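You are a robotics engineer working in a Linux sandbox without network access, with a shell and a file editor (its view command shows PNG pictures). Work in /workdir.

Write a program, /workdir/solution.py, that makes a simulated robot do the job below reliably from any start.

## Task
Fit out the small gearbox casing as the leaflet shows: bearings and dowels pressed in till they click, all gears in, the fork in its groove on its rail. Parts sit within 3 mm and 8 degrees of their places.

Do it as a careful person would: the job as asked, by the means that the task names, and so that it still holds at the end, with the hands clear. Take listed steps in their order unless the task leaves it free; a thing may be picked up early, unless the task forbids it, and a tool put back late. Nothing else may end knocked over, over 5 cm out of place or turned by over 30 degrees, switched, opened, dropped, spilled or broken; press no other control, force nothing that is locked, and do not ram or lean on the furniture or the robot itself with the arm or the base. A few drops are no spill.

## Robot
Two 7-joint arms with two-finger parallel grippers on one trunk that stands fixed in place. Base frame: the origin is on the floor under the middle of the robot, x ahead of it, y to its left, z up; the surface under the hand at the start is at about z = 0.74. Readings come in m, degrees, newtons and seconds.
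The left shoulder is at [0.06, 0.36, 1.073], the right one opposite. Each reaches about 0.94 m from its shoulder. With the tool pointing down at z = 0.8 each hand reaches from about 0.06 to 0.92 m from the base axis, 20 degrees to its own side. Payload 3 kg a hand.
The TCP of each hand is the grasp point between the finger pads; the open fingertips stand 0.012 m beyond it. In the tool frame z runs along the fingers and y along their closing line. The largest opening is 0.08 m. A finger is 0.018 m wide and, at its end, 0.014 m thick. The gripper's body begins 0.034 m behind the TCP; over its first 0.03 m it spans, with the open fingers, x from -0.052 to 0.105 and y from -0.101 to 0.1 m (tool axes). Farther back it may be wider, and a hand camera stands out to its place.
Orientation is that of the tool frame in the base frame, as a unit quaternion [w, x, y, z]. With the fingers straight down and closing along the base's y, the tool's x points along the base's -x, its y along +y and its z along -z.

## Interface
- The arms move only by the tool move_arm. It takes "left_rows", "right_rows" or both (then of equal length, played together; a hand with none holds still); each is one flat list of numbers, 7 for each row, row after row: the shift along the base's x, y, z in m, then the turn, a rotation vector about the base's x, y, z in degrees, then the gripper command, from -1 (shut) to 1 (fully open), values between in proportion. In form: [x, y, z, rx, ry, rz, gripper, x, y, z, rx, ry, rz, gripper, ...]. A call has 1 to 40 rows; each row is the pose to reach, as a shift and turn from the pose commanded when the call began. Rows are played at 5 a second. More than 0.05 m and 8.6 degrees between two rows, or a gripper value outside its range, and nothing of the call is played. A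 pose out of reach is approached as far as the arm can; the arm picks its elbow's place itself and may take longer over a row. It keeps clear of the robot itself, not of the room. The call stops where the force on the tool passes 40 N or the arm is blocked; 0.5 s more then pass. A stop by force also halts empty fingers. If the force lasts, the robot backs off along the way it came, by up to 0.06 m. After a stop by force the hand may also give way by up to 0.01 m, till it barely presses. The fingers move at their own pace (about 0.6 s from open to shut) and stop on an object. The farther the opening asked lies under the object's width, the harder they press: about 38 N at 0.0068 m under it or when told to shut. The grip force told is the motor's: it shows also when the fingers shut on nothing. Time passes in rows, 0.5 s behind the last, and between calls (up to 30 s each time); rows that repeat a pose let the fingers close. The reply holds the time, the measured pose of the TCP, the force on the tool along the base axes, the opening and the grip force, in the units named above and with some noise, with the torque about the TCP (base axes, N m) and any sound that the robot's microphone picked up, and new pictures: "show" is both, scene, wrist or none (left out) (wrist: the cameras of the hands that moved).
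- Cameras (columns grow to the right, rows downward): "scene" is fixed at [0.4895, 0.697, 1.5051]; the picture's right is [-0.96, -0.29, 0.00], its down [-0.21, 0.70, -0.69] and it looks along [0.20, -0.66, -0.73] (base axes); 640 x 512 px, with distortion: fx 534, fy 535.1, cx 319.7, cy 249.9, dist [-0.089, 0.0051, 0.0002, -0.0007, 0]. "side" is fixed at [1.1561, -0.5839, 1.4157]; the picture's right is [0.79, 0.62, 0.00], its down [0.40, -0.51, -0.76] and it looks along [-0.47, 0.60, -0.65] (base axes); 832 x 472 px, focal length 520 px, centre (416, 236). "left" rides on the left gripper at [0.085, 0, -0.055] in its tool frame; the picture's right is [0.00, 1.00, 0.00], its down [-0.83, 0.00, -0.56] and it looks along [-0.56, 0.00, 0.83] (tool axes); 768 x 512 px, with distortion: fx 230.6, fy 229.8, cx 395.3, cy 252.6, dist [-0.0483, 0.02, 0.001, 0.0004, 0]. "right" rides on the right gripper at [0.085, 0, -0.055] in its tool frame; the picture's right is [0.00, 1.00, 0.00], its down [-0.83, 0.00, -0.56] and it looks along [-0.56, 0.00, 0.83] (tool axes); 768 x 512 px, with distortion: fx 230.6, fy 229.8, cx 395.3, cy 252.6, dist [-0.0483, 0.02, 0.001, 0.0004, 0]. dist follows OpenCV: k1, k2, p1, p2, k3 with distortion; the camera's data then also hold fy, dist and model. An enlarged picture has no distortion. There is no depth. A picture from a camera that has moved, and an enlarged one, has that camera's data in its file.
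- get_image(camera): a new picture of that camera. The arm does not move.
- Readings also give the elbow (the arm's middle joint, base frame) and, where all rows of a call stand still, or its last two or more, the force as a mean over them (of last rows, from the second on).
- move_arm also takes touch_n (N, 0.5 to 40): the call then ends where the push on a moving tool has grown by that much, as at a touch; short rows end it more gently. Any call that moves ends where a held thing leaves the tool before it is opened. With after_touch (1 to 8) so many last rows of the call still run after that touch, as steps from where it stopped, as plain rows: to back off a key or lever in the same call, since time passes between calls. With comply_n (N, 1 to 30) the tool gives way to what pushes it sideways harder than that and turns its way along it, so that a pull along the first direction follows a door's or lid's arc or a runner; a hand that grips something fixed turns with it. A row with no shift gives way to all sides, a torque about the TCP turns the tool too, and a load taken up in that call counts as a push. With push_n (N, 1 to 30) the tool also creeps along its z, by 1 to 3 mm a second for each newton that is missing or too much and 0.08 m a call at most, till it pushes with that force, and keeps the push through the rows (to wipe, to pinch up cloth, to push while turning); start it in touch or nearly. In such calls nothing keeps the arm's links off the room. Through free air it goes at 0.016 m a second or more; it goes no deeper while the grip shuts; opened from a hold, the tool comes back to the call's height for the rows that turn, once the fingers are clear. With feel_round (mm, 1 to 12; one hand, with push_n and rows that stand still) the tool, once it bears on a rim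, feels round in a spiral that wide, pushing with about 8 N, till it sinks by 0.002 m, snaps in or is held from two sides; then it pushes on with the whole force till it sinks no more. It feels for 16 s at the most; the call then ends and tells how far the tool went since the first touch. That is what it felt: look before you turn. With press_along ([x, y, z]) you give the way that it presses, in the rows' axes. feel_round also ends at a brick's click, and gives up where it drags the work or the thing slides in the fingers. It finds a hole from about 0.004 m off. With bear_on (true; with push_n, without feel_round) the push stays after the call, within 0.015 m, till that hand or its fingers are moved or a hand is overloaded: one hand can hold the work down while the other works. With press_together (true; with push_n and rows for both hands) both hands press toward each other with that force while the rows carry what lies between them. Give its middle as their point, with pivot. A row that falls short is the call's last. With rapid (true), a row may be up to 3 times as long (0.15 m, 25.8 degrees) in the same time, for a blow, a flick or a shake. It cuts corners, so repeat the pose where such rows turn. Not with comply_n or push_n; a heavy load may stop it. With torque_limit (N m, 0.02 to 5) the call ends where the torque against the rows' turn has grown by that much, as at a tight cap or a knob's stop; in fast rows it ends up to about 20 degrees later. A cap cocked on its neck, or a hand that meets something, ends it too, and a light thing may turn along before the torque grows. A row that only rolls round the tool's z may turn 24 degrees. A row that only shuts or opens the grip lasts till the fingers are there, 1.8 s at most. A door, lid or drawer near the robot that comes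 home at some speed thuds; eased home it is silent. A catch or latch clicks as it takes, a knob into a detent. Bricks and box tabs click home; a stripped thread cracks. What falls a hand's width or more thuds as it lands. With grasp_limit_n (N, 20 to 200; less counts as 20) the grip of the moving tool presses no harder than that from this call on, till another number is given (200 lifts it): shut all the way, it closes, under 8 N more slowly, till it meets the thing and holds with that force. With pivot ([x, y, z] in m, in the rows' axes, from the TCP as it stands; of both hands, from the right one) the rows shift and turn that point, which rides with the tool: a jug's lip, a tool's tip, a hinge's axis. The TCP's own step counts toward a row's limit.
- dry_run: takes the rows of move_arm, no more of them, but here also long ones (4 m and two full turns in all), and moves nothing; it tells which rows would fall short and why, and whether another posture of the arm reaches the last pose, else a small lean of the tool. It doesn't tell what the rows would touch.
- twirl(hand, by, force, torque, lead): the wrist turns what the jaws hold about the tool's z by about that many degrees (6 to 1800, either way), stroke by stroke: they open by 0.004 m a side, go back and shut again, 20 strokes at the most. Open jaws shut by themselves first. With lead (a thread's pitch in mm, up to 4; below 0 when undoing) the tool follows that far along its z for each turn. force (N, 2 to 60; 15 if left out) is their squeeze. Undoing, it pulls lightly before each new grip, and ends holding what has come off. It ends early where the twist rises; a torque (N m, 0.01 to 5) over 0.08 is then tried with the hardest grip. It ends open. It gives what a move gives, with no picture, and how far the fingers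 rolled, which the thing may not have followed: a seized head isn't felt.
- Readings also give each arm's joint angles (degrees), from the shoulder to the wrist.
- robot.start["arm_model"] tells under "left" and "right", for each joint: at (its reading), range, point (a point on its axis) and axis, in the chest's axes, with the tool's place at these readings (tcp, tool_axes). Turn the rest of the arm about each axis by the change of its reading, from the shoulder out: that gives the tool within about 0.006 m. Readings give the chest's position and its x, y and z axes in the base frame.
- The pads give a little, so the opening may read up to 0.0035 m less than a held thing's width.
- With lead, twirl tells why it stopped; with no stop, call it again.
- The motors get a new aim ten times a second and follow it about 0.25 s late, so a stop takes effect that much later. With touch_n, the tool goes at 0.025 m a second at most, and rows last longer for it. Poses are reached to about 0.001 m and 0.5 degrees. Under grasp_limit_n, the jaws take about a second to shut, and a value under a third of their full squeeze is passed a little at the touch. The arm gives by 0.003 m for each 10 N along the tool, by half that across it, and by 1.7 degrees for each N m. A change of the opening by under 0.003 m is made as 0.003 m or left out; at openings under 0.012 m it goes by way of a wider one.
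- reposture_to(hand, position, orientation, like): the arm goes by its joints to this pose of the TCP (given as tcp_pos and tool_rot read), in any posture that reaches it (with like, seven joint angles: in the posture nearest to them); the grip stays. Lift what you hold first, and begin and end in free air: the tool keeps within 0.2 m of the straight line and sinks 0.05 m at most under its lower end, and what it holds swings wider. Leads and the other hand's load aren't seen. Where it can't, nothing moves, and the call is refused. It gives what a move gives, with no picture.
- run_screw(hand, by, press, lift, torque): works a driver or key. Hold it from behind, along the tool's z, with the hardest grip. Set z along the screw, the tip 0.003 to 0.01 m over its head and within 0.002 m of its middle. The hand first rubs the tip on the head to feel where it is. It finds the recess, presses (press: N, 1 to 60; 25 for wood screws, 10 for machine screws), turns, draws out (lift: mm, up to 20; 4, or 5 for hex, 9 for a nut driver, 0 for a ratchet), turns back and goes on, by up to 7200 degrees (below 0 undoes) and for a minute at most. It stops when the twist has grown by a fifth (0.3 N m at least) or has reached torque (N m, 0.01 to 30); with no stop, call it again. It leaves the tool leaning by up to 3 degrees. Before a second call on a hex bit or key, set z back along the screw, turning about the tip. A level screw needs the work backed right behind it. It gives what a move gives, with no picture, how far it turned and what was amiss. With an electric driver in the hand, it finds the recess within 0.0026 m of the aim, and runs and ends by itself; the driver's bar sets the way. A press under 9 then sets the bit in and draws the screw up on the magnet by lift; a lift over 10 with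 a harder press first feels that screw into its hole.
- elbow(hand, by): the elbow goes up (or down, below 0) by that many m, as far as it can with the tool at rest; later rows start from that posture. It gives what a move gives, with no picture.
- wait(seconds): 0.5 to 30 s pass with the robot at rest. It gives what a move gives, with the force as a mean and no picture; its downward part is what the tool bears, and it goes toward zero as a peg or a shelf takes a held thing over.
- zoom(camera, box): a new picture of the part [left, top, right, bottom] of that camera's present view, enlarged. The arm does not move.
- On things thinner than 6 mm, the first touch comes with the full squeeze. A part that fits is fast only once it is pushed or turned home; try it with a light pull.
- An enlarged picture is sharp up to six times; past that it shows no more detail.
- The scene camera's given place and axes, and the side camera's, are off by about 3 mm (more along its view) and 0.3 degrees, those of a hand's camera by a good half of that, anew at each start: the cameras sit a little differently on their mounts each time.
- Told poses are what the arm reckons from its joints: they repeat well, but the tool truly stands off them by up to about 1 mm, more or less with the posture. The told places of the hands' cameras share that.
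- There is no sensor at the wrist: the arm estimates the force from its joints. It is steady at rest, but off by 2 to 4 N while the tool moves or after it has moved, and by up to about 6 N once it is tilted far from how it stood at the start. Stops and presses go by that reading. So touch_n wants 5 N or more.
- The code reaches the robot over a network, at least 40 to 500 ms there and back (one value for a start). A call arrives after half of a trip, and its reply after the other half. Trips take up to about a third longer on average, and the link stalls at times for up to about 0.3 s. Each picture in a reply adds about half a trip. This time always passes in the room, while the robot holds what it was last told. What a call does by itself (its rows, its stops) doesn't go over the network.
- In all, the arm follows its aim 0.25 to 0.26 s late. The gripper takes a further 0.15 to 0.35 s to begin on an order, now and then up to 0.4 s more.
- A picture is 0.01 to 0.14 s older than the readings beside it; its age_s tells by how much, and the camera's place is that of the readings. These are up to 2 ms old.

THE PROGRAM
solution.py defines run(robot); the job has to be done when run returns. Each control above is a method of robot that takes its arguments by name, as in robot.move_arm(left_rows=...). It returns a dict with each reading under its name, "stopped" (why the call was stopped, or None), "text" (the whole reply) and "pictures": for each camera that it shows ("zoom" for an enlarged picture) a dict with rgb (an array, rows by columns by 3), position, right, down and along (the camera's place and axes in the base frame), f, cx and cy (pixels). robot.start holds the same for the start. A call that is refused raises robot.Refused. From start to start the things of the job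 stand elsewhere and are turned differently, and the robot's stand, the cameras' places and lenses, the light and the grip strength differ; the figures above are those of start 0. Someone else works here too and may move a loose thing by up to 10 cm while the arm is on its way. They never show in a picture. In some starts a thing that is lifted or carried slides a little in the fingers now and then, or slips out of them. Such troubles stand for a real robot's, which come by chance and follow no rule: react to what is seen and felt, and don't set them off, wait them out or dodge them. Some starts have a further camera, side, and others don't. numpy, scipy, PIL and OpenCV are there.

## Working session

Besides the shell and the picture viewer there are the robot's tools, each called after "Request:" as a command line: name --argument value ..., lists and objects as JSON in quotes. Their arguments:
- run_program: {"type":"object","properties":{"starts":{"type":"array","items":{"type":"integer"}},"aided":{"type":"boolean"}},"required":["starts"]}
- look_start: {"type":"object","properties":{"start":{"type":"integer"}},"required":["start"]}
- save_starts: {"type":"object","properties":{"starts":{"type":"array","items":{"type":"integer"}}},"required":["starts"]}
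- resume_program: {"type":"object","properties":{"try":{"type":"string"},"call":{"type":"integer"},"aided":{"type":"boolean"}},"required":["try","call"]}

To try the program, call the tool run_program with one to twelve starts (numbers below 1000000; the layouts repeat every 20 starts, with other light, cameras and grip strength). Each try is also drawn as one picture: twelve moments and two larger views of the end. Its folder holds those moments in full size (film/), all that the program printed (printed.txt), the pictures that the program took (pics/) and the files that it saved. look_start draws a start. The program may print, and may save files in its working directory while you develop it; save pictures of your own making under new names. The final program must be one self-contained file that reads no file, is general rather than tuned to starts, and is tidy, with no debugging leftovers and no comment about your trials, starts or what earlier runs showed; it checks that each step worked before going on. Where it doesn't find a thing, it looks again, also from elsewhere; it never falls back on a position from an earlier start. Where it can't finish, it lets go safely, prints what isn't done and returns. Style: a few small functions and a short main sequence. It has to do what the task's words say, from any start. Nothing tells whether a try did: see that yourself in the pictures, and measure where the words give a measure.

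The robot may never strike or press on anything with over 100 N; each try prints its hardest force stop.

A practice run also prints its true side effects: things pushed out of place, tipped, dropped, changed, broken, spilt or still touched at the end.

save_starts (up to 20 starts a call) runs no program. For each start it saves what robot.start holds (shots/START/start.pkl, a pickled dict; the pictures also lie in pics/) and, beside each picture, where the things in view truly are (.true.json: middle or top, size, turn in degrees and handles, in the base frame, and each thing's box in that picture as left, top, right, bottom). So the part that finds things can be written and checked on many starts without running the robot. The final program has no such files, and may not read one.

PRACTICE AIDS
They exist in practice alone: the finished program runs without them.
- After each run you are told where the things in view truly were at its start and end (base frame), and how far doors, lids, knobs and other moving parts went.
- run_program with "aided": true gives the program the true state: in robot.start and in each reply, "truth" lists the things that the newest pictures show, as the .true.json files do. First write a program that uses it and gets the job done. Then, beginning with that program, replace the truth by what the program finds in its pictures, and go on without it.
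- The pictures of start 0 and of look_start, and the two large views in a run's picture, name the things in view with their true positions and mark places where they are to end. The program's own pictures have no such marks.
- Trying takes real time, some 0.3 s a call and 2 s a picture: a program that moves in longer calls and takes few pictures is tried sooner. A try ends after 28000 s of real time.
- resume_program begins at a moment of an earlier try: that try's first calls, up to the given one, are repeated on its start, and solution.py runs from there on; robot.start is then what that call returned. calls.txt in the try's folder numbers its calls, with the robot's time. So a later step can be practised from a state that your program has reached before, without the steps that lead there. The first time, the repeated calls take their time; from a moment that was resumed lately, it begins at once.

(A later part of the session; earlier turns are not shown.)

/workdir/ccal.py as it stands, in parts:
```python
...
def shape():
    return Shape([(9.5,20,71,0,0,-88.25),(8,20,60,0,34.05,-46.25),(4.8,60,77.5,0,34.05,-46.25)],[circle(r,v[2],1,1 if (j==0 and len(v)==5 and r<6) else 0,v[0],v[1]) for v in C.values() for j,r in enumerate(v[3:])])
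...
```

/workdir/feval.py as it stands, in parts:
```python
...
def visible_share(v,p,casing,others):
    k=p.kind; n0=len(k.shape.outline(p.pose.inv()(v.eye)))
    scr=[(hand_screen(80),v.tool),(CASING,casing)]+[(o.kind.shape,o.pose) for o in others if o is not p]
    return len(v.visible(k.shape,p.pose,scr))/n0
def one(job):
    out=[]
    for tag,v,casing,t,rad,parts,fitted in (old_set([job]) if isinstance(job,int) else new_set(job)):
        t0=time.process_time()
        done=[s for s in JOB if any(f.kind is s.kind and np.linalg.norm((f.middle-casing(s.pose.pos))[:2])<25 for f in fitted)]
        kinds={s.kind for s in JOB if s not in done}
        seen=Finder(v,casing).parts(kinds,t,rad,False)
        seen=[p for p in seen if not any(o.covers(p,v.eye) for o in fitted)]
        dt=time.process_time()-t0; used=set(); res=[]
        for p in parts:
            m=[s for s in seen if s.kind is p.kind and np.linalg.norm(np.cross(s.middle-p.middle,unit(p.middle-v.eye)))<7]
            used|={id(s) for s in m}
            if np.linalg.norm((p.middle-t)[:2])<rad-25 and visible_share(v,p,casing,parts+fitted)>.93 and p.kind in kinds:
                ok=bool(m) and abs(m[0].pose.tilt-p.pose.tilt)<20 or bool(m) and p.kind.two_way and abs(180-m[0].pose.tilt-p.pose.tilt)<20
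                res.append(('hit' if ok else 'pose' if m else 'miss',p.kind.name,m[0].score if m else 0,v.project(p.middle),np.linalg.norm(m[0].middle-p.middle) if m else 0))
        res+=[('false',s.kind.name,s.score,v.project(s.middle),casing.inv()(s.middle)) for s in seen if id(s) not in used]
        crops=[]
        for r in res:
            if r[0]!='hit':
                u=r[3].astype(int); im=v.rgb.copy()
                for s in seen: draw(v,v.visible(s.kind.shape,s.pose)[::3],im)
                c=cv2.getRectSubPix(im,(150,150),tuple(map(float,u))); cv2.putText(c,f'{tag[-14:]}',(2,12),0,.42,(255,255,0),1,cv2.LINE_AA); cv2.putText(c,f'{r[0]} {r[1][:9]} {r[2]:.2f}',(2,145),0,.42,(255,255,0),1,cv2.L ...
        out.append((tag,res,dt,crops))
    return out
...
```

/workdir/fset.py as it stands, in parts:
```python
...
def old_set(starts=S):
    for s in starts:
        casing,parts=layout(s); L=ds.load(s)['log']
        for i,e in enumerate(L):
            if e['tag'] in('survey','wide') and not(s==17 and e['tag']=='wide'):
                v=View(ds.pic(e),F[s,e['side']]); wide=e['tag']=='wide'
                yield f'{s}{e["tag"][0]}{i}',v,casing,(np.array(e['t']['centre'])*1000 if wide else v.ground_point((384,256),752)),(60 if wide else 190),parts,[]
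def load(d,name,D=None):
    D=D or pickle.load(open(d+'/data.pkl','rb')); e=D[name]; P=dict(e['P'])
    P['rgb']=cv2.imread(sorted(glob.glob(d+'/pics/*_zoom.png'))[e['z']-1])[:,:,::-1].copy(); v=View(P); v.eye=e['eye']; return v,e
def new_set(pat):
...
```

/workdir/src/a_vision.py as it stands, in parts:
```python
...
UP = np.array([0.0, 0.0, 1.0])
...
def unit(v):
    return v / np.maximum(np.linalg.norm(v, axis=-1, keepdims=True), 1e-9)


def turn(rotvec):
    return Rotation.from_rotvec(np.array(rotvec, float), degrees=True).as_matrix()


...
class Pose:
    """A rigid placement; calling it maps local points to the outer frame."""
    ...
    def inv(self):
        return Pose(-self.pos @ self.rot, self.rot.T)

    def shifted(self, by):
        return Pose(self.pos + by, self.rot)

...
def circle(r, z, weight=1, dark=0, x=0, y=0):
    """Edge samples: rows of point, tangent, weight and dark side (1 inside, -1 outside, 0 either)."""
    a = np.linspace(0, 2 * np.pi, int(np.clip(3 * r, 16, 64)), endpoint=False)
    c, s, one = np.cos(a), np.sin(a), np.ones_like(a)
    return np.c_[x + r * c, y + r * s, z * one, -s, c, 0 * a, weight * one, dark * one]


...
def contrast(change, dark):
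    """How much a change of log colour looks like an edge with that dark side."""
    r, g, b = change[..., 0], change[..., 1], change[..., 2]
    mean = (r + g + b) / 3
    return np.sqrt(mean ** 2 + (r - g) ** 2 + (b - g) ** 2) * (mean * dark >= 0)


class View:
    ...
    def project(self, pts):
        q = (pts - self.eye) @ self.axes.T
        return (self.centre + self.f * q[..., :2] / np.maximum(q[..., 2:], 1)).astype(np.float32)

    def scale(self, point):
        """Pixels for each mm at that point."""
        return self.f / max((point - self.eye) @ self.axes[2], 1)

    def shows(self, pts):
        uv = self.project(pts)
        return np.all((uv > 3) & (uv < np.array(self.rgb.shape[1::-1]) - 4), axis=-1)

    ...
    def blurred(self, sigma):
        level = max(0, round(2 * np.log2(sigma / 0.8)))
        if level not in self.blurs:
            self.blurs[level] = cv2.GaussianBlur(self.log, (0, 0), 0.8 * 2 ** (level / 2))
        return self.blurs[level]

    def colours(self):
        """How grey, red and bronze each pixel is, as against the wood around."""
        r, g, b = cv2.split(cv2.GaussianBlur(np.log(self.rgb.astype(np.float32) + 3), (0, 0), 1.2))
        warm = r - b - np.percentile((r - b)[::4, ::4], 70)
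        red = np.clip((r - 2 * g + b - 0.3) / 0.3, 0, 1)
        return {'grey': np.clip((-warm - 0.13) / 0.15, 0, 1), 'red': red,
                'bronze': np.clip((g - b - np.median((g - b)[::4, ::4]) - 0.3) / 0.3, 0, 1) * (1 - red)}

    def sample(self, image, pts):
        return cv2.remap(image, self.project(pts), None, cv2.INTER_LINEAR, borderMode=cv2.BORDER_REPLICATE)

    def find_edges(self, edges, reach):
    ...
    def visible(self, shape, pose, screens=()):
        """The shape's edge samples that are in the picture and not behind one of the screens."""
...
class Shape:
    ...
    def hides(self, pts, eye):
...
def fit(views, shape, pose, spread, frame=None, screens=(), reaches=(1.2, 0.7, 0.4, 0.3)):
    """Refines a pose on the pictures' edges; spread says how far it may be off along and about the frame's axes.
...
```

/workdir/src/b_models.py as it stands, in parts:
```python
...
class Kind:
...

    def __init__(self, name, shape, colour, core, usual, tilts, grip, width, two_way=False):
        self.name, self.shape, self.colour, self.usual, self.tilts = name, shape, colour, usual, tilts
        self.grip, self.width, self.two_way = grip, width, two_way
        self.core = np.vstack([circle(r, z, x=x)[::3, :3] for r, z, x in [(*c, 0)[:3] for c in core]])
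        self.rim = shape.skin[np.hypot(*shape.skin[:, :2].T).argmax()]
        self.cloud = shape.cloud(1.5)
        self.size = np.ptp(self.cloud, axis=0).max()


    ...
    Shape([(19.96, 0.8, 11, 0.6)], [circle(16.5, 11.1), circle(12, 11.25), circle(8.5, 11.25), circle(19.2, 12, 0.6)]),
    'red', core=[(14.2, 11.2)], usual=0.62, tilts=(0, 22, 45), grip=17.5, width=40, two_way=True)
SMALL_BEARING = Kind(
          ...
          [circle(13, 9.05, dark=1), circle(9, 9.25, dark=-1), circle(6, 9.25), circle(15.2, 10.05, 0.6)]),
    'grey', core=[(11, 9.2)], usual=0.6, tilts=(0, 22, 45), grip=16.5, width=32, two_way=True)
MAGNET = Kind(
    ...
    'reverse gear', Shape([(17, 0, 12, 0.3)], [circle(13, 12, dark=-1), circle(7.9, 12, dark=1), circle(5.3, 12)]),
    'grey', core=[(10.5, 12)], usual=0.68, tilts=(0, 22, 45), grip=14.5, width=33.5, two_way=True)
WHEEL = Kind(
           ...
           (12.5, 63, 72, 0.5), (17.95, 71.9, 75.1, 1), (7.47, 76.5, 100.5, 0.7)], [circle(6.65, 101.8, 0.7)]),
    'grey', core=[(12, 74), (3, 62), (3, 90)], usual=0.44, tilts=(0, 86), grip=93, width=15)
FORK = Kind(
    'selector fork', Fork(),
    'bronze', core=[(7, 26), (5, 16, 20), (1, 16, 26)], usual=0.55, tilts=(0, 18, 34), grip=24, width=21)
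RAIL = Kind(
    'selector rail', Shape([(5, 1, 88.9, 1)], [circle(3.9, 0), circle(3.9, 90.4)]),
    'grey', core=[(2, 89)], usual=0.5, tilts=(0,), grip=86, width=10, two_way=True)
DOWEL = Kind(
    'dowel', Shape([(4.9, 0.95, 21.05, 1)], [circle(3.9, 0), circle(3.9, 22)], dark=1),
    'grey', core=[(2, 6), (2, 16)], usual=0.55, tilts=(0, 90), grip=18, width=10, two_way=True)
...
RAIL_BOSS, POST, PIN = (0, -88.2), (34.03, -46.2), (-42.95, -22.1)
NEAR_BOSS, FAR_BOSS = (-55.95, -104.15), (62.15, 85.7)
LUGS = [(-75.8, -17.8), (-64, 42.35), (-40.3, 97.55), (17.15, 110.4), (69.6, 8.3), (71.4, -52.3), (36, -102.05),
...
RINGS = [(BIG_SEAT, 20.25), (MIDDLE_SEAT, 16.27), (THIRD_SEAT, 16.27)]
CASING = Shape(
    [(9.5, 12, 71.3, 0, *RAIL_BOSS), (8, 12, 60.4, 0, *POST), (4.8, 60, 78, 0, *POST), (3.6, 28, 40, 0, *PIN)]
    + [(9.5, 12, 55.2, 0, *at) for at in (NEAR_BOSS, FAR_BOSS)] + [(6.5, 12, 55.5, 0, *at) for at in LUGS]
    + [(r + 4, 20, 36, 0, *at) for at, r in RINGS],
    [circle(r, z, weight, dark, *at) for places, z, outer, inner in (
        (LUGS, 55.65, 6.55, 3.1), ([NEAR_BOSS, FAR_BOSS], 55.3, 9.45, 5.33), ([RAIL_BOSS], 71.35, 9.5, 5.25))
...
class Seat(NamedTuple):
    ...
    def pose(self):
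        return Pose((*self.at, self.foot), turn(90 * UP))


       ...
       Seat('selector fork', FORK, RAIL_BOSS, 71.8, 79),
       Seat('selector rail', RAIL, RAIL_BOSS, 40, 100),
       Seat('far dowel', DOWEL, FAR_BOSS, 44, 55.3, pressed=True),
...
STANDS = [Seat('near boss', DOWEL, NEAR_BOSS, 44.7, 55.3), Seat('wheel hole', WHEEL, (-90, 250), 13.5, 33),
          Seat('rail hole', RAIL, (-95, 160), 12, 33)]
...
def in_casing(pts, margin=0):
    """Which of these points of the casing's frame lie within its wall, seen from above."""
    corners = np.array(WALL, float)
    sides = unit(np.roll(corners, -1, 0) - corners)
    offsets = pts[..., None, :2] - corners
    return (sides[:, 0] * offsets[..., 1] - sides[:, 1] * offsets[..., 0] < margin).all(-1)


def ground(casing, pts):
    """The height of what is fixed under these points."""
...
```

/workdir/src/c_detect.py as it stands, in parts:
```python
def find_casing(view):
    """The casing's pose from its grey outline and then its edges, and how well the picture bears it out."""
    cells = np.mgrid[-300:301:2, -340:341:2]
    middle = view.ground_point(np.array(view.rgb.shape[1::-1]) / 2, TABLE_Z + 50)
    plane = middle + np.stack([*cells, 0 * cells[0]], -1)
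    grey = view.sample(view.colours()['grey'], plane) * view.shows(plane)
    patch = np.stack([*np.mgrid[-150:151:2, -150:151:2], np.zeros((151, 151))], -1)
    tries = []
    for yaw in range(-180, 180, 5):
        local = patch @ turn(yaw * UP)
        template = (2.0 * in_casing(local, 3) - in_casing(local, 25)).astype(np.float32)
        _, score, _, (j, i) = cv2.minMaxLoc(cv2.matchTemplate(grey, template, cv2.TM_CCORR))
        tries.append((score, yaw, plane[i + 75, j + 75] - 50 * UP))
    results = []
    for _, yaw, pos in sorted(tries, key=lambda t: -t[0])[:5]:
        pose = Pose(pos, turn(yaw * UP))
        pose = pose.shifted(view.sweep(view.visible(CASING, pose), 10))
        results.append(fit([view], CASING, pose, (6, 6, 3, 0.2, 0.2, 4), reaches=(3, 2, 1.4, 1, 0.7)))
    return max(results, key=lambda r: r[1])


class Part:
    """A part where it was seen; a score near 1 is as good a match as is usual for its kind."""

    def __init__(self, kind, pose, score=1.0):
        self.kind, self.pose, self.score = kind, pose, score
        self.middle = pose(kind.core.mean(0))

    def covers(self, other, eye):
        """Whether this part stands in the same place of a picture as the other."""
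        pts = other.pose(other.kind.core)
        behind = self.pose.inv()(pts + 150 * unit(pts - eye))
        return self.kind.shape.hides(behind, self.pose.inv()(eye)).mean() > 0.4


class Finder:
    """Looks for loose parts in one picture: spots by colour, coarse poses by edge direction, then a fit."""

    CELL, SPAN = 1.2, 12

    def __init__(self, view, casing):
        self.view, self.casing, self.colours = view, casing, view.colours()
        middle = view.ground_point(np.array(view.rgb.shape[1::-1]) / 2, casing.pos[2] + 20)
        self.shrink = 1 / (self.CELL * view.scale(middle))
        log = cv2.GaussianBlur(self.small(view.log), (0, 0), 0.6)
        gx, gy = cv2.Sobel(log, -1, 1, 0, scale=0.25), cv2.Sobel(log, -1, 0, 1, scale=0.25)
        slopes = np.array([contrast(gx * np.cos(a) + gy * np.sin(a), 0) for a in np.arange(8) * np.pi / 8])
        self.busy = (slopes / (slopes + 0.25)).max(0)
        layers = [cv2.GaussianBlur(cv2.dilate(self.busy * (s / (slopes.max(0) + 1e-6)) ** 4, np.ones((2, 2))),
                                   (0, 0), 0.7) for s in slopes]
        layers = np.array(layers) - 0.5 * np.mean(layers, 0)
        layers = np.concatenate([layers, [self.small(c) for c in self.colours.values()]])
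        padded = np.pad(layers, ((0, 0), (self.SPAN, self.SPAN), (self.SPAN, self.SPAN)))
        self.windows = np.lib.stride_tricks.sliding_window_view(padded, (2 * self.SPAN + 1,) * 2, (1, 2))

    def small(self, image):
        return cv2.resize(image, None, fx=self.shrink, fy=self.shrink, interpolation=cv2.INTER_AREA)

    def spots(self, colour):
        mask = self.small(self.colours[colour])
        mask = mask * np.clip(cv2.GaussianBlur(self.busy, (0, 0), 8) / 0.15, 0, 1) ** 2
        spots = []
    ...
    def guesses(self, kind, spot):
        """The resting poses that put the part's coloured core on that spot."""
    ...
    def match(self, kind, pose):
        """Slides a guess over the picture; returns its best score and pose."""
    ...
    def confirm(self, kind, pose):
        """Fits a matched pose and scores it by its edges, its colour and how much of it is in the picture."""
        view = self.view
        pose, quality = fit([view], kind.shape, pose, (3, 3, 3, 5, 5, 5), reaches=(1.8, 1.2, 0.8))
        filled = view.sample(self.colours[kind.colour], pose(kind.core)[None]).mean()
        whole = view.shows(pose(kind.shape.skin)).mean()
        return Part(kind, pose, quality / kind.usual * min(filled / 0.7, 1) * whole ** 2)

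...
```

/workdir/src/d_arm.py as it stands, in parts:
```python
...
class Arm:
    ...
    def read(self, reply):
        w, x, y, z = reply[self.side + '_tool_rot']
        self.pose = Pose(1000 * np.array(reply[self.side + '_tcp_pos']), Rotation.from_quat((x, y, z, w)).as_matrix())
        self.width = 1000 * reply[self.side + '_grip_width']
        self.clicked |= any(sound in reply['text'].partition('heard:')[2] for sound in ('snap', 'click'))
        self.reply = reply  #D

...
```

View /workdir/m1.png

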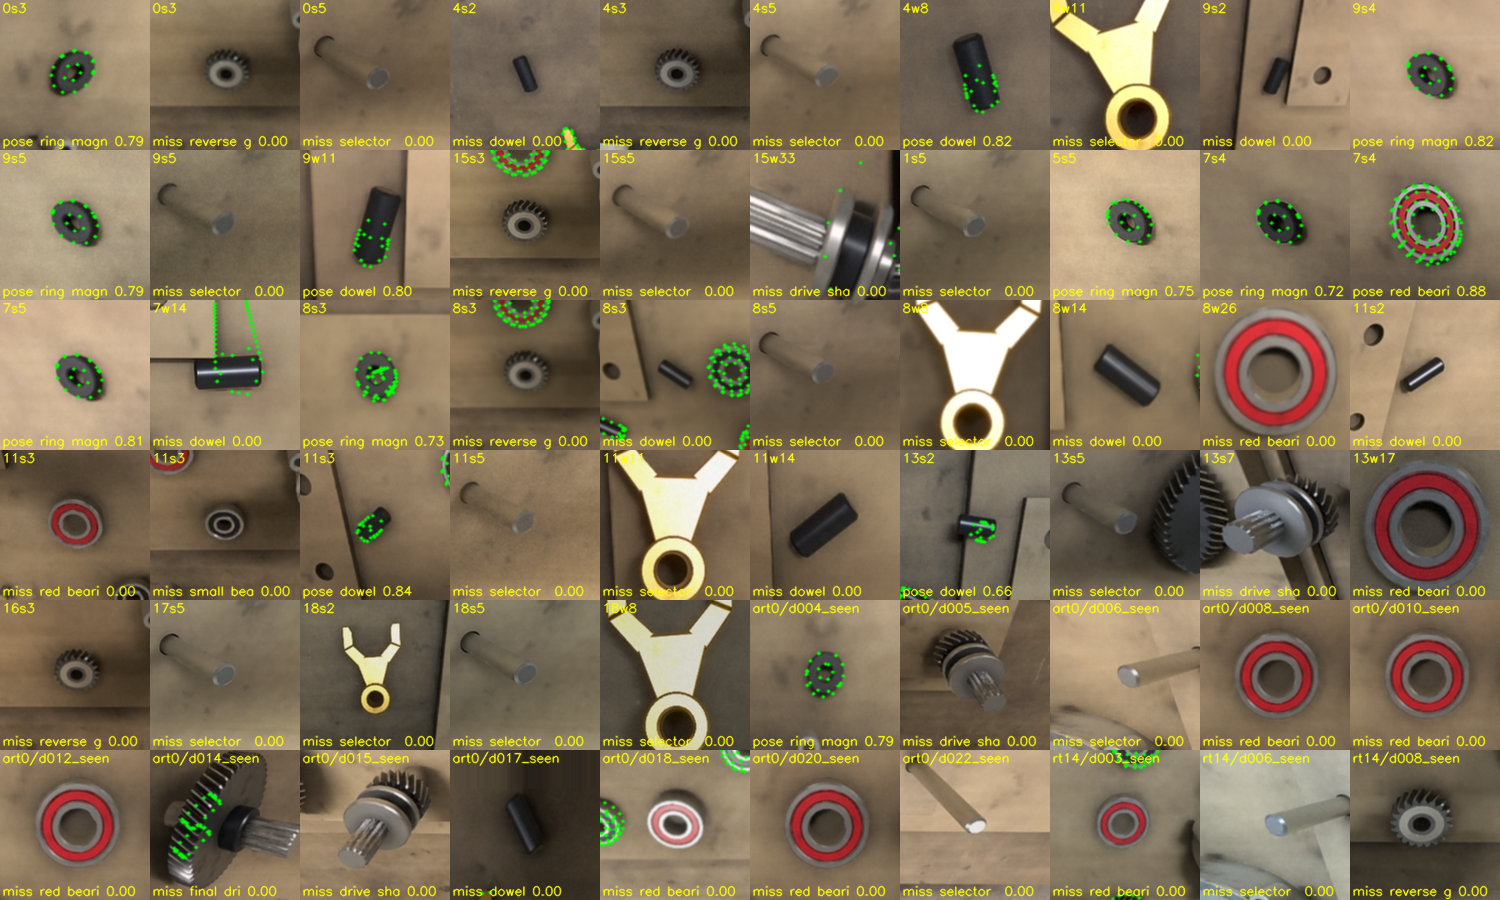

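View /workdir/m2.png

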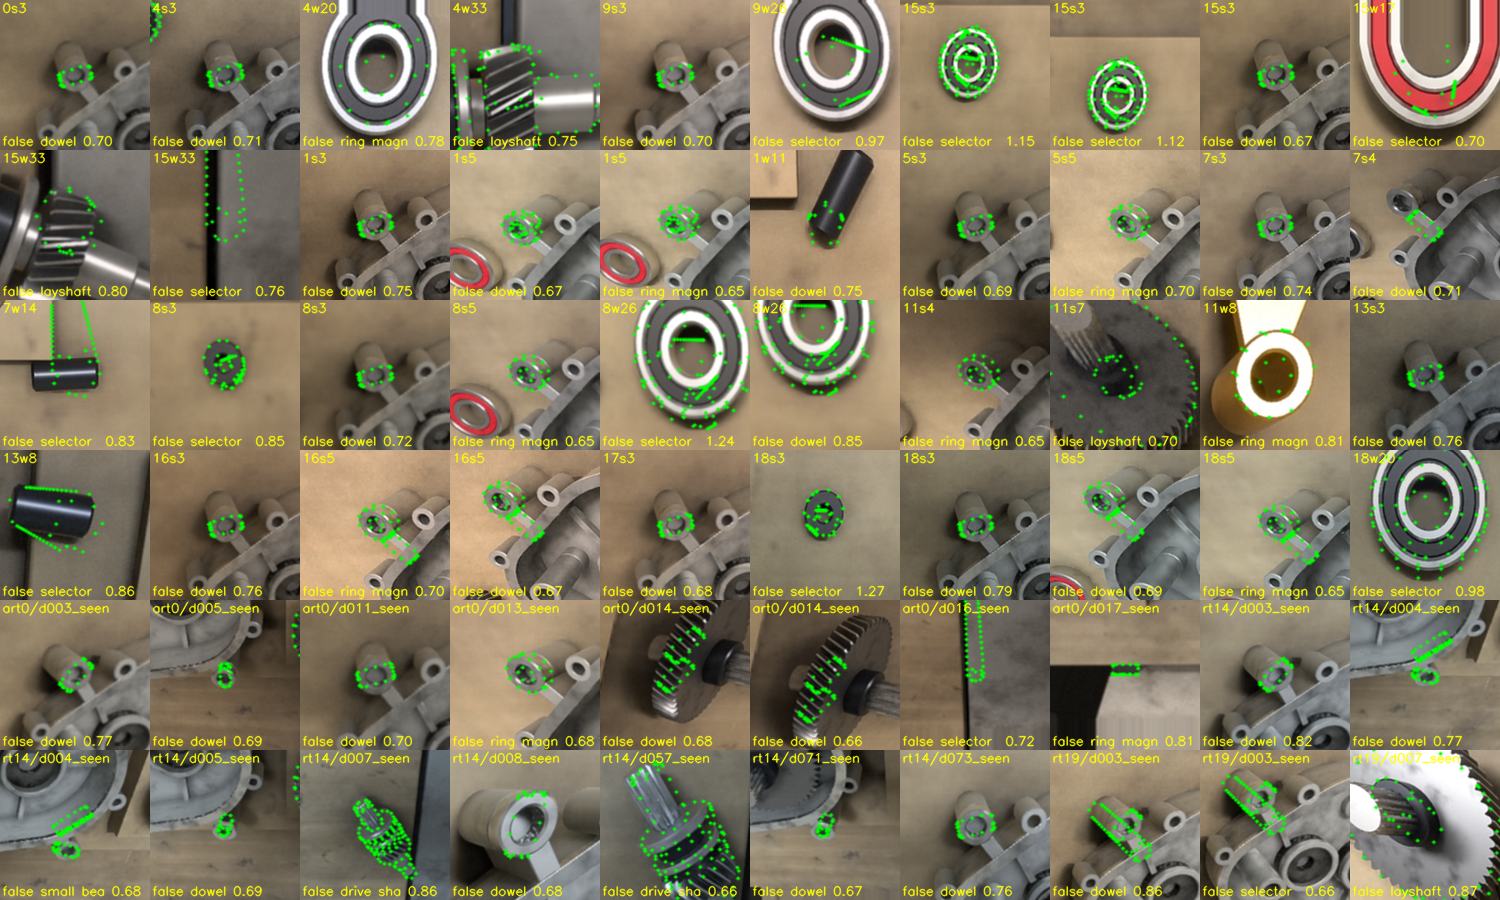

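```bash
cd /workdir && cat > fdiag.py <<'E'
from feval import *
R_=pickle.load(open('feval.pkl','rb')); bad={tag:[r for r in res if r[0] in('miss','pose')] for tag,res,_,_ in R_}
def diag(job):
    out=[]
    for tag,v,casing,t,rad,parts,fitted in (old_set([job]) if isinstance(job,int) else new_set(job)):
        if not bad.get(tag): continue
        Fd=Finder(v,casing)
        for r in bad[tag]:
            p=min(parts,key=lambda p:np.linalg.norm(v.project(p.middle)-r[3])); k=p.kind
            sp=Fd.spots(k.colour); d=np.linalg.norm(sp-r[3],axis=1)/v.scale(p.middle) if len(sp) else np.array([99])
            ms=sorted((Fd.match(k,g) for g in Fd.guesses(k,sp[d.argmin()])),key=lambda m:-m[0]) if d.min()<20 else []
            c=Fd.confirm(k,p.pose); fill=v.sample(Fd.colours[k.colour],p.pose(k.core)[None]).mean()
            out.append('%-16s %-22s %s spot %4.1f | best %s | true match %.2f confirm %.2f fill %.2f'%(k.name,tag,r[0],d.min(),' '.join('%.2f t%.0f c%.2f'%(s,q.tilt,Fd.confirm(k,q).score) for s,q in ms[:2]),Fd.match(k,p.pose)[0],c.score,fill))
    return out
if __name__=='__main__':
    cv2.setNumThreads(1)
    jobs=list(S)+[os.path.basename(d) for d in sorted(glob.glob('runs/012*'))]
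    with mp.Pool(2) as P: print('\n'.join(sorted(itertools.chain(*P.map(diag,jobs,1)))))
E
export OMP_NUM_THREADS=1 OPENBLAS_NUM_THREADS=1; time python fdiag.py
```

```text
dowel            012_start0/d017_seen   miss spot  2.5 | best 0.30 t90 c0.56 0.30 t90 c0.56 | true match 0.29 confirm 0.75 fill 1.00
dowel            012_start14/d072_seen  miss spot  3.5 | best 0.31 t90 c0.55 0.30 t90 c0.54 | true match 0.36 confirm 0.71 fill 0.96
dowel            012_start14/d082_seen  pose spot  2.3 | best 0.32 t0 c0.74 0.29 t90 c0.66 | true match 0.38 confirm 1.04 fill 1.00
dowel            012_start19/d003_seen  pose spot  1.8 | best 0.37 t0 c0.90 0.33 t90 c0.67 | true match 0.41 confirm 1.14 fill 0.96
dowel            012_start19/d009_seen  miss spot  0.8 | best 0.32 t90 c0.58 0.32 t90 c0.59 | true match 0.42 confirm 1.08 fill 1.00
dowel            012_start19/d010_seen  miss spot  2.2 | best 0.32 t90 c0.64 0.32 t90 c0.64 | true match 0.43 confirm 1.15 fill 1.00
dowel            11s2                   miss spot  1.7 | best 0.33 t90 c0.48 0.33 t90 c0.46 | true match 0.36 confirm 1.11 fill 1.00
dowel            11s3                   pose spot  1.9 | best 0.30 t0 c0.75 0.30 t0 c0.84 | true match 0.38 confirm 1.09 fill 1.00
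dowel            11w14                  miss spot  0.9 | best 0.30 t90 c0.55 0.30 t90 c0.56 | true match 0.36 confirm 1.11 fill 1.00
dowel            13s2                   pose spot  0.2 | best 0.34 t0 c0.66 0.33 t0 c0.58 | true match 0.33 confirm 0.87 fill 1.00
dowel            4s2                    miss spot  1.6 | best 0.28 t90 c0.62 0.28 t90 c0.63 | true match 0.38 confirm 1.01 fill 1.00
dowel            4w8                    pose spot  1.6 | best 0.35 t0 c0.82 0.31 t90 c0.62 | true match 0.41 confirm 1.16 fill 1.00
dowel            7w14                   miss spot  1.2 | best 0.31 t90 c0.79 0.30 t90 c0.79 | true match 0.39 confirm 1.28 fill 1.00
dowel            8s3                    miss spot  1.4 | best 0.28 t90 c0.60 0.28 t90 c0.61 | true match 0.30 confirm 0.81 fill 1.00
dowel            8w14                   miss spot  0.6 | best 0.31 t90 c0.50 0.30 t90 c0.50 | true match 0.37 confirm 0.95 fill 1.00
dowel            9s2                    miss spot  2.9 | best 0.30 t90 c0.47 0.30 t90 c0.47 | true match 0.39 confirm 0.91 fill 0.99
dowel            9w11                   pose spot  0.3 | best 0.36 t0 c0.80 0.35 t0 c0.73 | true match 0.42 confirm 1.12 fill 1.00
drive shaft      012_start0/d005_seen   miss spot  3.3 | best 0.29 t0 c0.83 0.29 t0 c0.86 | true match 0.29 confirm 0.66 fill 0.68
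drive shaft      012_start0/d015_seen   miss spot  5.5 | best 0.28 t0 c0.92 0.21 t0 c0.56 | true match 0.28 confirm 0.92 fill 0.61
drive shaft      012_start14/d057_seen  miss spot 22.3 | best  | true match 0.18 confirm 0.44 fill 0.53
drive shaft      13s7                   miss spot  5.7 | best 0.33 t0 c1.08 0.27 t0 c0.82 | true match 0.33 confirm 1.10 fill 0.63
drive shaft      15w33                  miss spot 12.6 | best 0.25 t86 c0.71 0.24 t86 c0.73 | true match 0.19 confirm 0.48 fill 0.60
final drive wheel 012_start0/d014_seen   miss spot  2.0 | best 0.14 t38 c0.43 0.10 t38 c0.32 | true match 0.07 confirm 0.22 fill 0.42
red bearing      012_start0/d008_seen   miss spot  9.4 | best 0.45 t22 c0.62 0.45 t22 c0.59 | true match 0.48 confirm 0.95 fill 1.00
red bearing      012_start0/d010_seen   miss spot 10.4 | best 0.45 t22 c0.56 0.45 t22 c0.61 | true match 0.48 confirm 0.95 fill 1.00
red bearing      012_start0/d012_seen   miss spot 10.3 | best 0.45 t22 c0.57 0.45 t22 c0.62 | true match 0.48 confirm 0.95 fill 1.00
red bearing      012_start0/d018_seen   miss spot 337.1 | best  | true match 0.00 confirm 0.70 fill 0.53
red bearing      012_start0/d020_seen   miss spot 10.3 | best 0.45 t22 c0.57 0.45 t22 c0.62 | true match 0.48 confirm 0.96 fill 1.00
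red bearing      012_start14/d003_seen  miss spot  9.1 | best 0.46 t22 c0.63 0.46 t22 c0.63 | true match 0.47 confirm 0.97 fill 1.00
red bearing      012_start19/d008_seen  miss spot 10.4 | best 0.44 t22 c0.63 0.44 t22 c0.62 | true match 0.47 confirm 0.95 fill 1.00
red bearing      11s3                   miss spot  7.1 | best 0.48 t0 c0.51 0.45 t22 c0.58 | true match 0.48 confirm 1.01 fill 1.00
red bearing      13w17                  miss spot 10.4 | best 0.45 t22 c0.63 0.45 t22 c0.57 | true match 0.48 confirm 1.01 fill 1.00
red bearing      7s4                    pose spot 11.9 | best 0.55 t0 c0.87 0.55 t22 c0.88 | true match 0.54 confirm 0.88 fill 1.00
red bearing      8w26                   miss spot 12.4 | best 0.44 t22 c0.61 0.44 t22 c0.58 | true match 0.47 confirm 0.95 fill 1.00
reverse gear     012_start14/d008_seen  miss spot  5.3 | best 0.33 t22 c0.31 0.33 t0 c0.54 | true match 0.35 confirm 0.56 fill 0.48
reverse gear     012_start19/d008_seen  miss spot  1.3 | best 0.38 t22 c0.42 0.37 t22 c0.50 | true match 0.37 confirm 0.80 fill 0.60
reverse gear     012_start19/d010_seen  miss spot  2.4 | best 0.39 t22 c0.49 0.37 t22 c0.52 | true match 0.39 confirm 0.82 fill 0.61
reverse gear     0s3                    miss spot  5.2 | best 0.30 t22 c0.39 0.28 t0 c0.43 | true match 0.29 confirm 0.43 fill 0.48
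reverse gear     15s3                   miss spot 10.9 | best 0.00 t0 c0.07 0.00 t22 c0.08 | true match 0.00 confirm 0.55 fill 0.42
reverse gear     16s3                   miss spot  9.8 | best 0.19 t45 c0.25 0.00 t0 c0.06 | true match 0.00 confirm 0.51 fill 0.43
reverse gear     4s3                    miss spot  9.6 | best 0.24 t22 c0.25 0.20 t45 c0.25 | true match 0.00 confirm 0.41 fill 0.38
reverse gear     8s3                    miss spot  3.3 | best 0.28 t22 c0.29 0.27 t0 c0.38 | true match 0.28 confirm 0.39 fill 0.45
ring magnet      012_start0/d004_seen   pose spot  2.7 | best 0.41 t30 c0.79 0.40 t0 c0.78 | true match 0.40 confirm 0.77 fill 1.00
ring magnet      0s3                    pose spot  3.1 | best 0.46 t30 c0.79 0.45 t30 c0.70 | true match 0.45 confirm 0.92 fill 0.96
ring magnet      5s5                    pose spot  2.8 | best 0.48 t30 c0.75 0.48 t30 c0.65 | true match 0.47 confirm 1.10 fill 0.95
ring magnet      7s4                    pose spot  2.8 | best 0.49 t30 c0.72 0.46 t30 c0.70 | true match 0.47 confirm 1.01 fill 0.97
ring magnet      7s5                    pose spot  0.5 | best 0.47 t30 c0.81 0.46 t30 c0.70 | true match 0.46 confirm 0.97 fill 1.00
ring magnet      8s3                    pose spot  0.8 | best 0.41 t30 c0.77 0.41 t30 c0.73 | true match 0.41 confirm 0.79 fill 1.00
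ring magnet      9s4                    pose spot  1.5 | best 0.47 t30 c0.82 0.46 t30 c0.72 | true match 0.46 confirm 0.99 fill 1.00
ring magnet      9s5                    pose spot  2.9 | best 0.46 t30 c0.79 0.46 t30 c0.68 | true match 0.46 confirm 0.98 fill 1.00
selector fork    012_start19/d002_seen  miss spot 11.4 | best 0.31 t18 c0.46 0.30 t18 c0.54 | true match 0.30 confirm 0.53 fill 0.33
selector fork    11w11                  miss spot 11.8 | best 0.17 t34 c0.28 0.16 t34 c0.28 | true match 0.00 confirm 0.05 fill 0.03
selector fork    18s2                   miss spot 15.0 | best 0.26 t18 c0.35 0.25 t0 c0.45 | true match 0.00 confirm 0.35 fill 0.21
selector fork    18w8                   miss spot 12.7 | best 0.15 t34 c0.12 0.14 t34 c0.13 | true match 0.00 confirm 0.00 fill 0.09
selector fork    4w11                   miss spot 14.7 | best 0.21 t34 c0.33 0.21 t34 c0.34 | true match 0.00 confirm 0.16 fill 0.21
selector fork    8w8                    miss spot 12.1 | best 0.12 t0 c0.15 0.12 t18 c0.13 | true match 0.00 confirm 0.00 fill 0.00
selector rail    012_start0/d006_seen   miss spot  1.8 | best 0.21 t0 c0.88 | true match 0.21 confirm 0.89 fill 1.00
selector rail    012_start0/d022_seen   miss spot  0.2 | best 0.32 t0 c0.88 0.31 t0 c1.07 | true match 0.31 confirm 1.01 fill 1.00
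selector rail    012_start14/d006_seen  miss spot  0.6 | best 0.22 t0 c0.87 | true match 0.22 confirm 0.88 fill 1.00
selector rail    012_start14/d071_seen  miss spot  1.7 | best 0.21 t0 c0.57 0.19 t0 c0.60 | true match 0.20 confirm 0.54 fill 0.91
selector rail    012_start19/d006_seen  miss spot  1.3 | best 0.20 t0 c0.95 | true match 0.21 confirm 0.92 fill 1.00
selector rail    0s5                    miss spot  1.4 | best 0.13 t0 c0.64 0.13 t0 c0.45 | true match 0.13 confirm 0.56 fill 0.78
selector rail    11s5                   miss spot  2.0 | best 0.14 t0 c0.42 0.14 t0 c0.57 | true match 0.13 confirm 0.56 fill 0.69
selector rail    13s5                   miss spot  1.9 | best 0.17 t0 c0.72 0.15 t0 c0.49 | true match 0.16 confirm 0.70 fill 0.70
selector rail    15s5                   miss spot  0.3 | best 0.17 t0 c0.62 0.15 t0 c0.51 | true match 0.17 confirm 0.61 fill 0.73
selector rail    17s5                   miss spot  1.6 | best 0.14 t0 c0.66 0.14 t0 c0.48 | true match 0.13 confirm 0.67 fill 0.75
selector rail    18s5                   miss spot  1.7 | best 0.14 t0 c0.69 0.14 t0 c0.47 | true match 0.13 confirm 0.69 fill 0.67
selector rail    1s5                    miss spot  1.2 | best 0.15 t0 c0.70 0.14 t0 c0.43 | true match 0.15 confirm 0.67 fill 0.71
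selector rail    4s5                    miss spot  0.4 | best 0.12 t0 c0.55 0.12 t0 c0.41 | true match 0.13 confirm 0.56 fill 0.74
selector rail    8s5                    miss spot  2.6 | best 0.14 t0 c0.62 0.13 t0 c0.42 | true match 0.14 confirm 0.61 fill 0.64
selector rail    9s5                    miss spot  1.7 | best 0.13 t0 c0.57 0.13 t0 c0.41 | true match 0.13 confirm 0.57 fill 0.73
small bearing    11s3                   miss spot  9.7 | best 0.33 t22 c0.39 0.33 t0 c0.40 | true match 0.31 confirm 0.40 fill 0.24
real	0m5.906s
user	0m9.978s
sys	0m0.527s
```

```bash
cd /workdir && cp -r src src_v1 && python - <<'E'
import re
s=open('src/c_detect.py').read()
i=s.index('class Part:')
s=s[:i].replace('np.mgrid[-300:301:2, -340:341:2]','np.mgrid[-380:381:2, -380:381:2]')+'''class Part:
    """A part where it was seen; a score near 1 is as good a match as is usual for its kind."""

    def __init__(self, kind, pose, score=1.0):
        self.kind, self.pose, self.score = kind, pose, score

    @property
    def middle(self):
        return self.pose(self.kind.core.mean(0))

    def covers(self, other, eye):
        """Whether this part stands in the same place of a picture as the other."""
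        pts = other.pose(other.kind.core)
        behind = self.pose.inv()(pts + 150 * unit(pts - eye))
        return self.kind.shape.hides(behind, self.pose.inv()(eye)).mean() > 0.4


class Finder:
    """Looks for loose parts in a picture laid flat on the bench: spots by colour, poses by edge direction, a fit."""

    CELL, SPAN, LEAST = 1.2, 14, 0.65

    def __init__(self, view, casing, around, radius):
        self.view, self.casing, self.around, self.radius = view, casing, around, radius
        self.colours, half = view.colours(), int((radius + 70) / self.CELL)
        self.corner = np.array([*(around[:2] - half * self.CELL), casing.pos[2] + 20])
        rows, columns = np.mgrid[:2 * half, :2 * half]
        plane = self.corner + self.CELL * np.dstack([rows, columns, 0 * rows])
        shown = view.shows(plane).astype(np.float32)
        log = view.sample(view.blurred(0.7 * self.CELL * view.scale(around)), plane)
        gx, gy = cv2.Sobel(log, -1, 0, 1, scale=0.25), cv2.Sobel(log, -1, 1, 0, scale=0.25)
        slopes = shown * [contrast(gx * np.cos(a) + gy * np.sin(a), 0) for a in np.arange(8) * np.pi / 8]
        self.busy = (slopes / (slopes + 0.25)).max(0)
        layers = [cv2.GaussianBlur(cv2.dilate(self.busy * (s / (slopes.max(0) + 1e-6)) ** 4, np.ones((2, 2))),
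                                   (0, 0), 0.7, borderType=cv2.BORDER_REPLICATE) for s in slopes]
        self.masks = {name: shown * view.sample(mask, plane) for name, mask in self.colours.items()}
        layers = np.concatenate([layers - 0.5 * np.mean(layers, 0), list(self.masks.values())]).astype(np.float32)
        padded = np.pad(layers, ((0, 0), (self.SPAN, self.SPAN), (self.SPAN, self.SPAN)))
        self.windows = np.lib.stride_tricks.sliding_window_view(padded, (2 * self.SPAN + 1,) * 2, (1, 2))

    def at_height(self, pts, z):
        """The points at that height that lie on the same lines of sight."""
        eye = self.view.eye
        return eye + (pts - eye) * (z - eye[2]) / np.minimum(pts[..., 2:] - eye[2], -1)

    def cells(self, pts):
        return (self.at_height(pts, self.corner[2]) - self.corner)[..., :2] / self.CELL

    def windows_at(self, layer, pts):
        return self.windows[(layer, *np.clip(np.rint(self.cells(pts)).astype(int), 0, len(self.busy) - 1).T)]

    def spots(self, colour):
        """The middles of coloured patches with edges in them, large ones first."""
        mask = self.masks[colour] * np.clip(cv2.GaussianBlur(self.busy, (0, 0), 8) / 0.15, 0, 1) ** 2
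        spots = []
        for sigma, least in ((20, 0.3), (11, 0.13), (6, 0.25), (2.5, 0.3)):
            level = cv2.GaussianBlur(mask, (0, 0), sigma)
            for cell in np.argwhere((level == cv2.dilate(level, np.ones((15, 15)))) & (level > least)):
                spot = self.corner + self.CELL * np.append(cell, 0)
                if np.linalg.norm((spot - self.around)[:2]) < self.radius + 20 and all(
                        np.linalg.norm(spot - other) > 9 for other in spots):
                    spots.append(spot)
        return spots

    def guesses(self, kind, tilt, spot):
        """The resting poses with that tilt that put the part's coloured core on the spot."""
        levels = set(np.round(ground(self.casing, spot + 18 * circle(1, 0)[::4, :3]), 1))
        core = kind.core.mean(0)
        reach = kind.rim[0] if kind is FORK else np.sin(np.radians(tilt)) * (kind.shape.height / 2 + 14)
        count = max(8, int(reach)) if reach else 1
        for yaw in np.arange(count) * (180 if kind.two_way and tilt == 90 else 360) / count:
            rot = turn(yaw * UP) @ turn((0, tilt, 0))
            rise = (rot @ core)[2] - (kind.shape.skin @ rot[2]).min()
            for level in levels:
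                yield Pose(self.at_height(spot, level + rise) - rot @ core, rot)

    def match(self, kind, pose):
        """Slides a guess over the picture; returns its best score and pose."""
        core = pose(kind.core)
        filled = self.windows_at(8 + list(self.masks).index(kind.colour), core).mean(0) / kind.fill
        edges = self.view.visible(kind.shape, pose) if filled.max() > 0.7 else []
        if len(edges) < 20:
            return 0, pose
        along = self.cells(edges[:, :3] + edges[:, 3:6]) - self.cells(edges[:, :3])
        layer = np.round(np.arctan2(along[:, 0], -along[:, 1]) / np.pi * 8).astype(int) % 8
        weight = (np.sqrt(edges[:, 6]) * np.linalg.norm(along, axis=1)).astype(np.float32)
        score = np.tensordot(weight / weight.sum(), self.windows_at(layer, edges[:, :3]), 1) * np.minimum(filled, 1)
        shift = self.CELL * np.append(np.subtract(np.unravel_index(score.argmax(), score.shape), self.SPAN), 0)
        middle = core.mean(0)
        pose = pose.shifted(self.at_height(self.at_height(middle, self.corner[2]) + shift, middle[2]) - middle)
        skin = pose(kind.shape.skin[::3])
        rests = abs((skin[:, 2] - ground(self.casing, skin)).min()) < 4
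        return score.max() * (1 if rests else 0.9), pose

    def confirm(self, kind, pose):
        """Fits a pose and scores it by its edges and its colour."""
        view = self.view
        pose, quality = fit([view], kind.shape, pose, (3, 3, 3, *[300 / kind.size] * 3), reaches=(1.8, 1.2, 0.8, 0.8))
        filled = view.sample(self.colours[kind.colour], pose(kind.core)[None]).mean()
        return Part(kind, pose, quality / kind.usual * min(filled / kind.fill, 1))

    def evidence(self, part):
        """How much of the picture a part explains."""
        edges = self.view.visible(part.kind.shape, part.pose)
        length = np.linalg.norm(np.cross(edges[:, 3:6], unit(edges[:, :3] - self.view.eye)), axis=1).sum()
        return (min(part.score, 1.1) - 0.55) * np.sqrt(length)

    def on_casing(self, spot):
        """Whether the casing itself shows at that spot."""
        rim, foot, eye = self.casing.inv()([*self.at_height(spot, self.casing.pos[2] + np.c_[[55, 25]]), self.view.eye])
        return in_casing(rim, 4) or in_casing(foot) or CASING.hides(foot[None], eye)[0]

    def parts(self, kinds, hints, known, inside):
        """The parts of those kinds that are seen whole, where the hints say or elsewhere, besides the known ones."""
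        view = self.view
        found = [self.confirm(hint.kind, self.match(hint.kind, hint.pose)[1]) for hint in hints
                 if hint.kind in kinds and view.shows(hint.middle)]
        for colour in sorted({kind.colour for kind in kinds}):
            for spot in self.spots(colour):
                probe = Part(DOWEL, Pose(spot - DOWEL.core.mean(0)))
                if any(part.covers(probe, view.eye) for part in known + found if part.score > 0.95):
                    continue
                if colour == 'grey' and not inside and self.on_casing(spot):
                    continue
                for kind in (k for k in kinds if k.colour == colour):
                    best = [max((self.match(kind, pose) for pose in self.guesses(kind, tilt, spot)), key=lambda m: m[0])
                            for tilt in kind.tilts]
                    least = max(0.15, 0.8 * max(score for score, _ in best))
                    found += [self.confirm(kind, pose) for score, pose in best if score > least]
        kept = []
        for part in sorted((p for p in found if p.score > self.LEAST), key=self.evidence, reverse=True):
            if not any(other.covers(part, view.eye) or part.covers(other, view.eye) for other in kept) and not any(
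                    other.covers(part, view.eye) for other in known):
                kept.append(part)
        return [part for part in kept if view.shows(part.pose(part.kind.shape.skin)).all()
                and np.linalg.norm((part.middle - self.around)[:2]) < self.radius
                and np.abs(self.casing.inv()(part.middle)[:2]).max() < 640]
'''
open('src/c_detect.py','w').write(s)
s=open('src/a_vision.py').read()
old=s[s.index("        warm = r - b - np.percentile"):s.index("    def sample(self")]
new='''        warm = r - b - np.percentile((r - b)[::4, ::4], 70)
        red = np.clip((r - 2 * g + b - 0.3) / 0.3, 0, 1)
        dark = np.clip((np.median(g[::4, ::4]) - g - 0.6) / 0.3, 0, 0.5) * (1 - red)
        yellow = np.clip((g - b - np.median((g - b)[::4, ::4]) - 0.3) / 0.3, 0, 1) * (1 - red)
        return {'grey': np.maximum(np.clip((-warm - 0.13) / 0.15, 0, 1), dark), 'red': red,
                'bronze': np.maximum(yellow, np.clip((g - np.log(205)) / 0.1, 0, 1), dtype=np.float32)}

'''
s=s.replace(old,new); open('src/a_vision.py','w').write(s)
s=open('src/b_models.py').read()
s=s.replace("tilts, grip, width, two_way=False):","tilts, grip, width, fill=0.7, two_way=False):").replace("self.grip, self.width, self.two_way = grip, width, two_way","self.grip, self.width, self.fill, self.two_way = grip, width, fill, two_way")
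s=s.replace("grip=17.5, width=40,","grip=17.5, width=40, fill=0.4,").replace("grip=16.5, width=32,","grip=16.5, width=32, fill=0.4,")
s=s.replace("core=[(10.5, 12)], usual=0.68, tilts=(0, 22, 45), grip=14.5, width=33.5,","core=[(6.6, 12), (15, 12)], usual=0.68, tilts=(0, 22, 45), grip=14.5, width=33.5, fill=0.4,")
s=s.replace("grip=93, width=15)","grip=93, width=15, fill=0.5)").replace("grip=24, width=21)","grip=24, width=21, fill=0.5)")
s=s.replace("tilts=(0,), grip=86","tilts=(0, 90), grip=86")
s=s.replace("RAIL_BOSS, 40, 100)","RAIL_BOSS, 32, 100)")
s=s.replace("    + [(r + 4, 20, 36, 0, *at) for at, r in RINGS],","    + [(6, 12, 52, 0, *at) for at in RIBS] + [(r + 4, 20, 36, 0, *at) for at, r in RINGS],")
s=s.replace("NEAR_BOSS, FAR_BOSS = (-55.95, -104.15), (62.15, 85.7)","NEAR_BOSS, FAR_BOSS, RIBS = (-55.95, -104.15), (62.15, 85.7), [(-48, -95), (52, 80)]")
open('src/b_models.py','w').write(s)
s=open('feval.py').read()
s=s.replace("""seen=Finder(v,casing).parts(kinds,t,rad,False)
        seen=[p for p in seen if not any(o.covers(p,v.eye) for o in fitted)]""","seen=Finder(v,casing,t,rad).parts(kinds,[Part(s.kind,casing*s.pose) for s in STANDS[1:]],fitted,False)")
s=s.replace("visible_share(v,p,casing,parts+fitted)>.93","visible_share(v,p,casing,parts+fitted)>.93 and v.shows(p.pose(p.kind.shape.skin*[1.2,1.2,1])).all()")
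open('feval.py','w').write(s)
E
export OMP_NUM_THREADS=1 OPENBLAS_NUM_THREADS=1; time python feval.py
```

```text
285 views, cpu/view 2.67
red bearing        hit  48 pose  0 miss  1 false  0 | score min 0.85 p10 0.92 med 0.97 err90 3.0 | false []
small bearing      hit  95 pose  0 miss  0 false 37 | score min 0.84 p10 0.92 med 1.00 err90 3.1 | false [0.86 0.83 0.82 0.81 0.8  0.8 ]
ring magnet        hit  51 pose  3 miss  1 false  0 | score min 0.82 p10 0.93 med 0.98 err90 4.8 | false []
final drive wheel  hit  35 pose  0 miss  1 false  0 | score min 0.88 p10 0.94 med 1.01 err90 2.9 | false []
layshaft           hit  49 pose  0 miss  1 false  3 | score min 0.80 p10 0.84 med 0.96 err90 2.5 | false [0.93 0.74 0.67]
reverse gear       hit  37 pose  0 miss  2 false 22 | score min 0.72 p10 0.81 med 1.00 err90 2.1 | false [0.96 0.88 0.87 0.8  0.78 0.78]
drive shaft        hit  35 pose  0 miss  1 false  5 | score min 0.77 p10 0.83 med 1.06 err90 3.2 | false [0.99 0.93 0.81 0.69 0.67]
selector fork      hit  38 pose  0 miss  0 false  0 | score min 0.75 p10 0.82 med 0.99 err90 4.0 | false []
selector rail      hit  59 pose  0 miss  6 false 21 | score min 0.66 p10 0.72 med 0.90 err90 2.2 | false [1.08 0.92 0.83 0.79 0.79 0.76]
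dowel              hit  84 pose  0 miss  2 false  2 | score min 0.69 p10 0.86 med 1.06 err90 2.1 | false [0.67 0.66]
real	6m49.850s
user	12m44.213s
sys	0m5.051s
```

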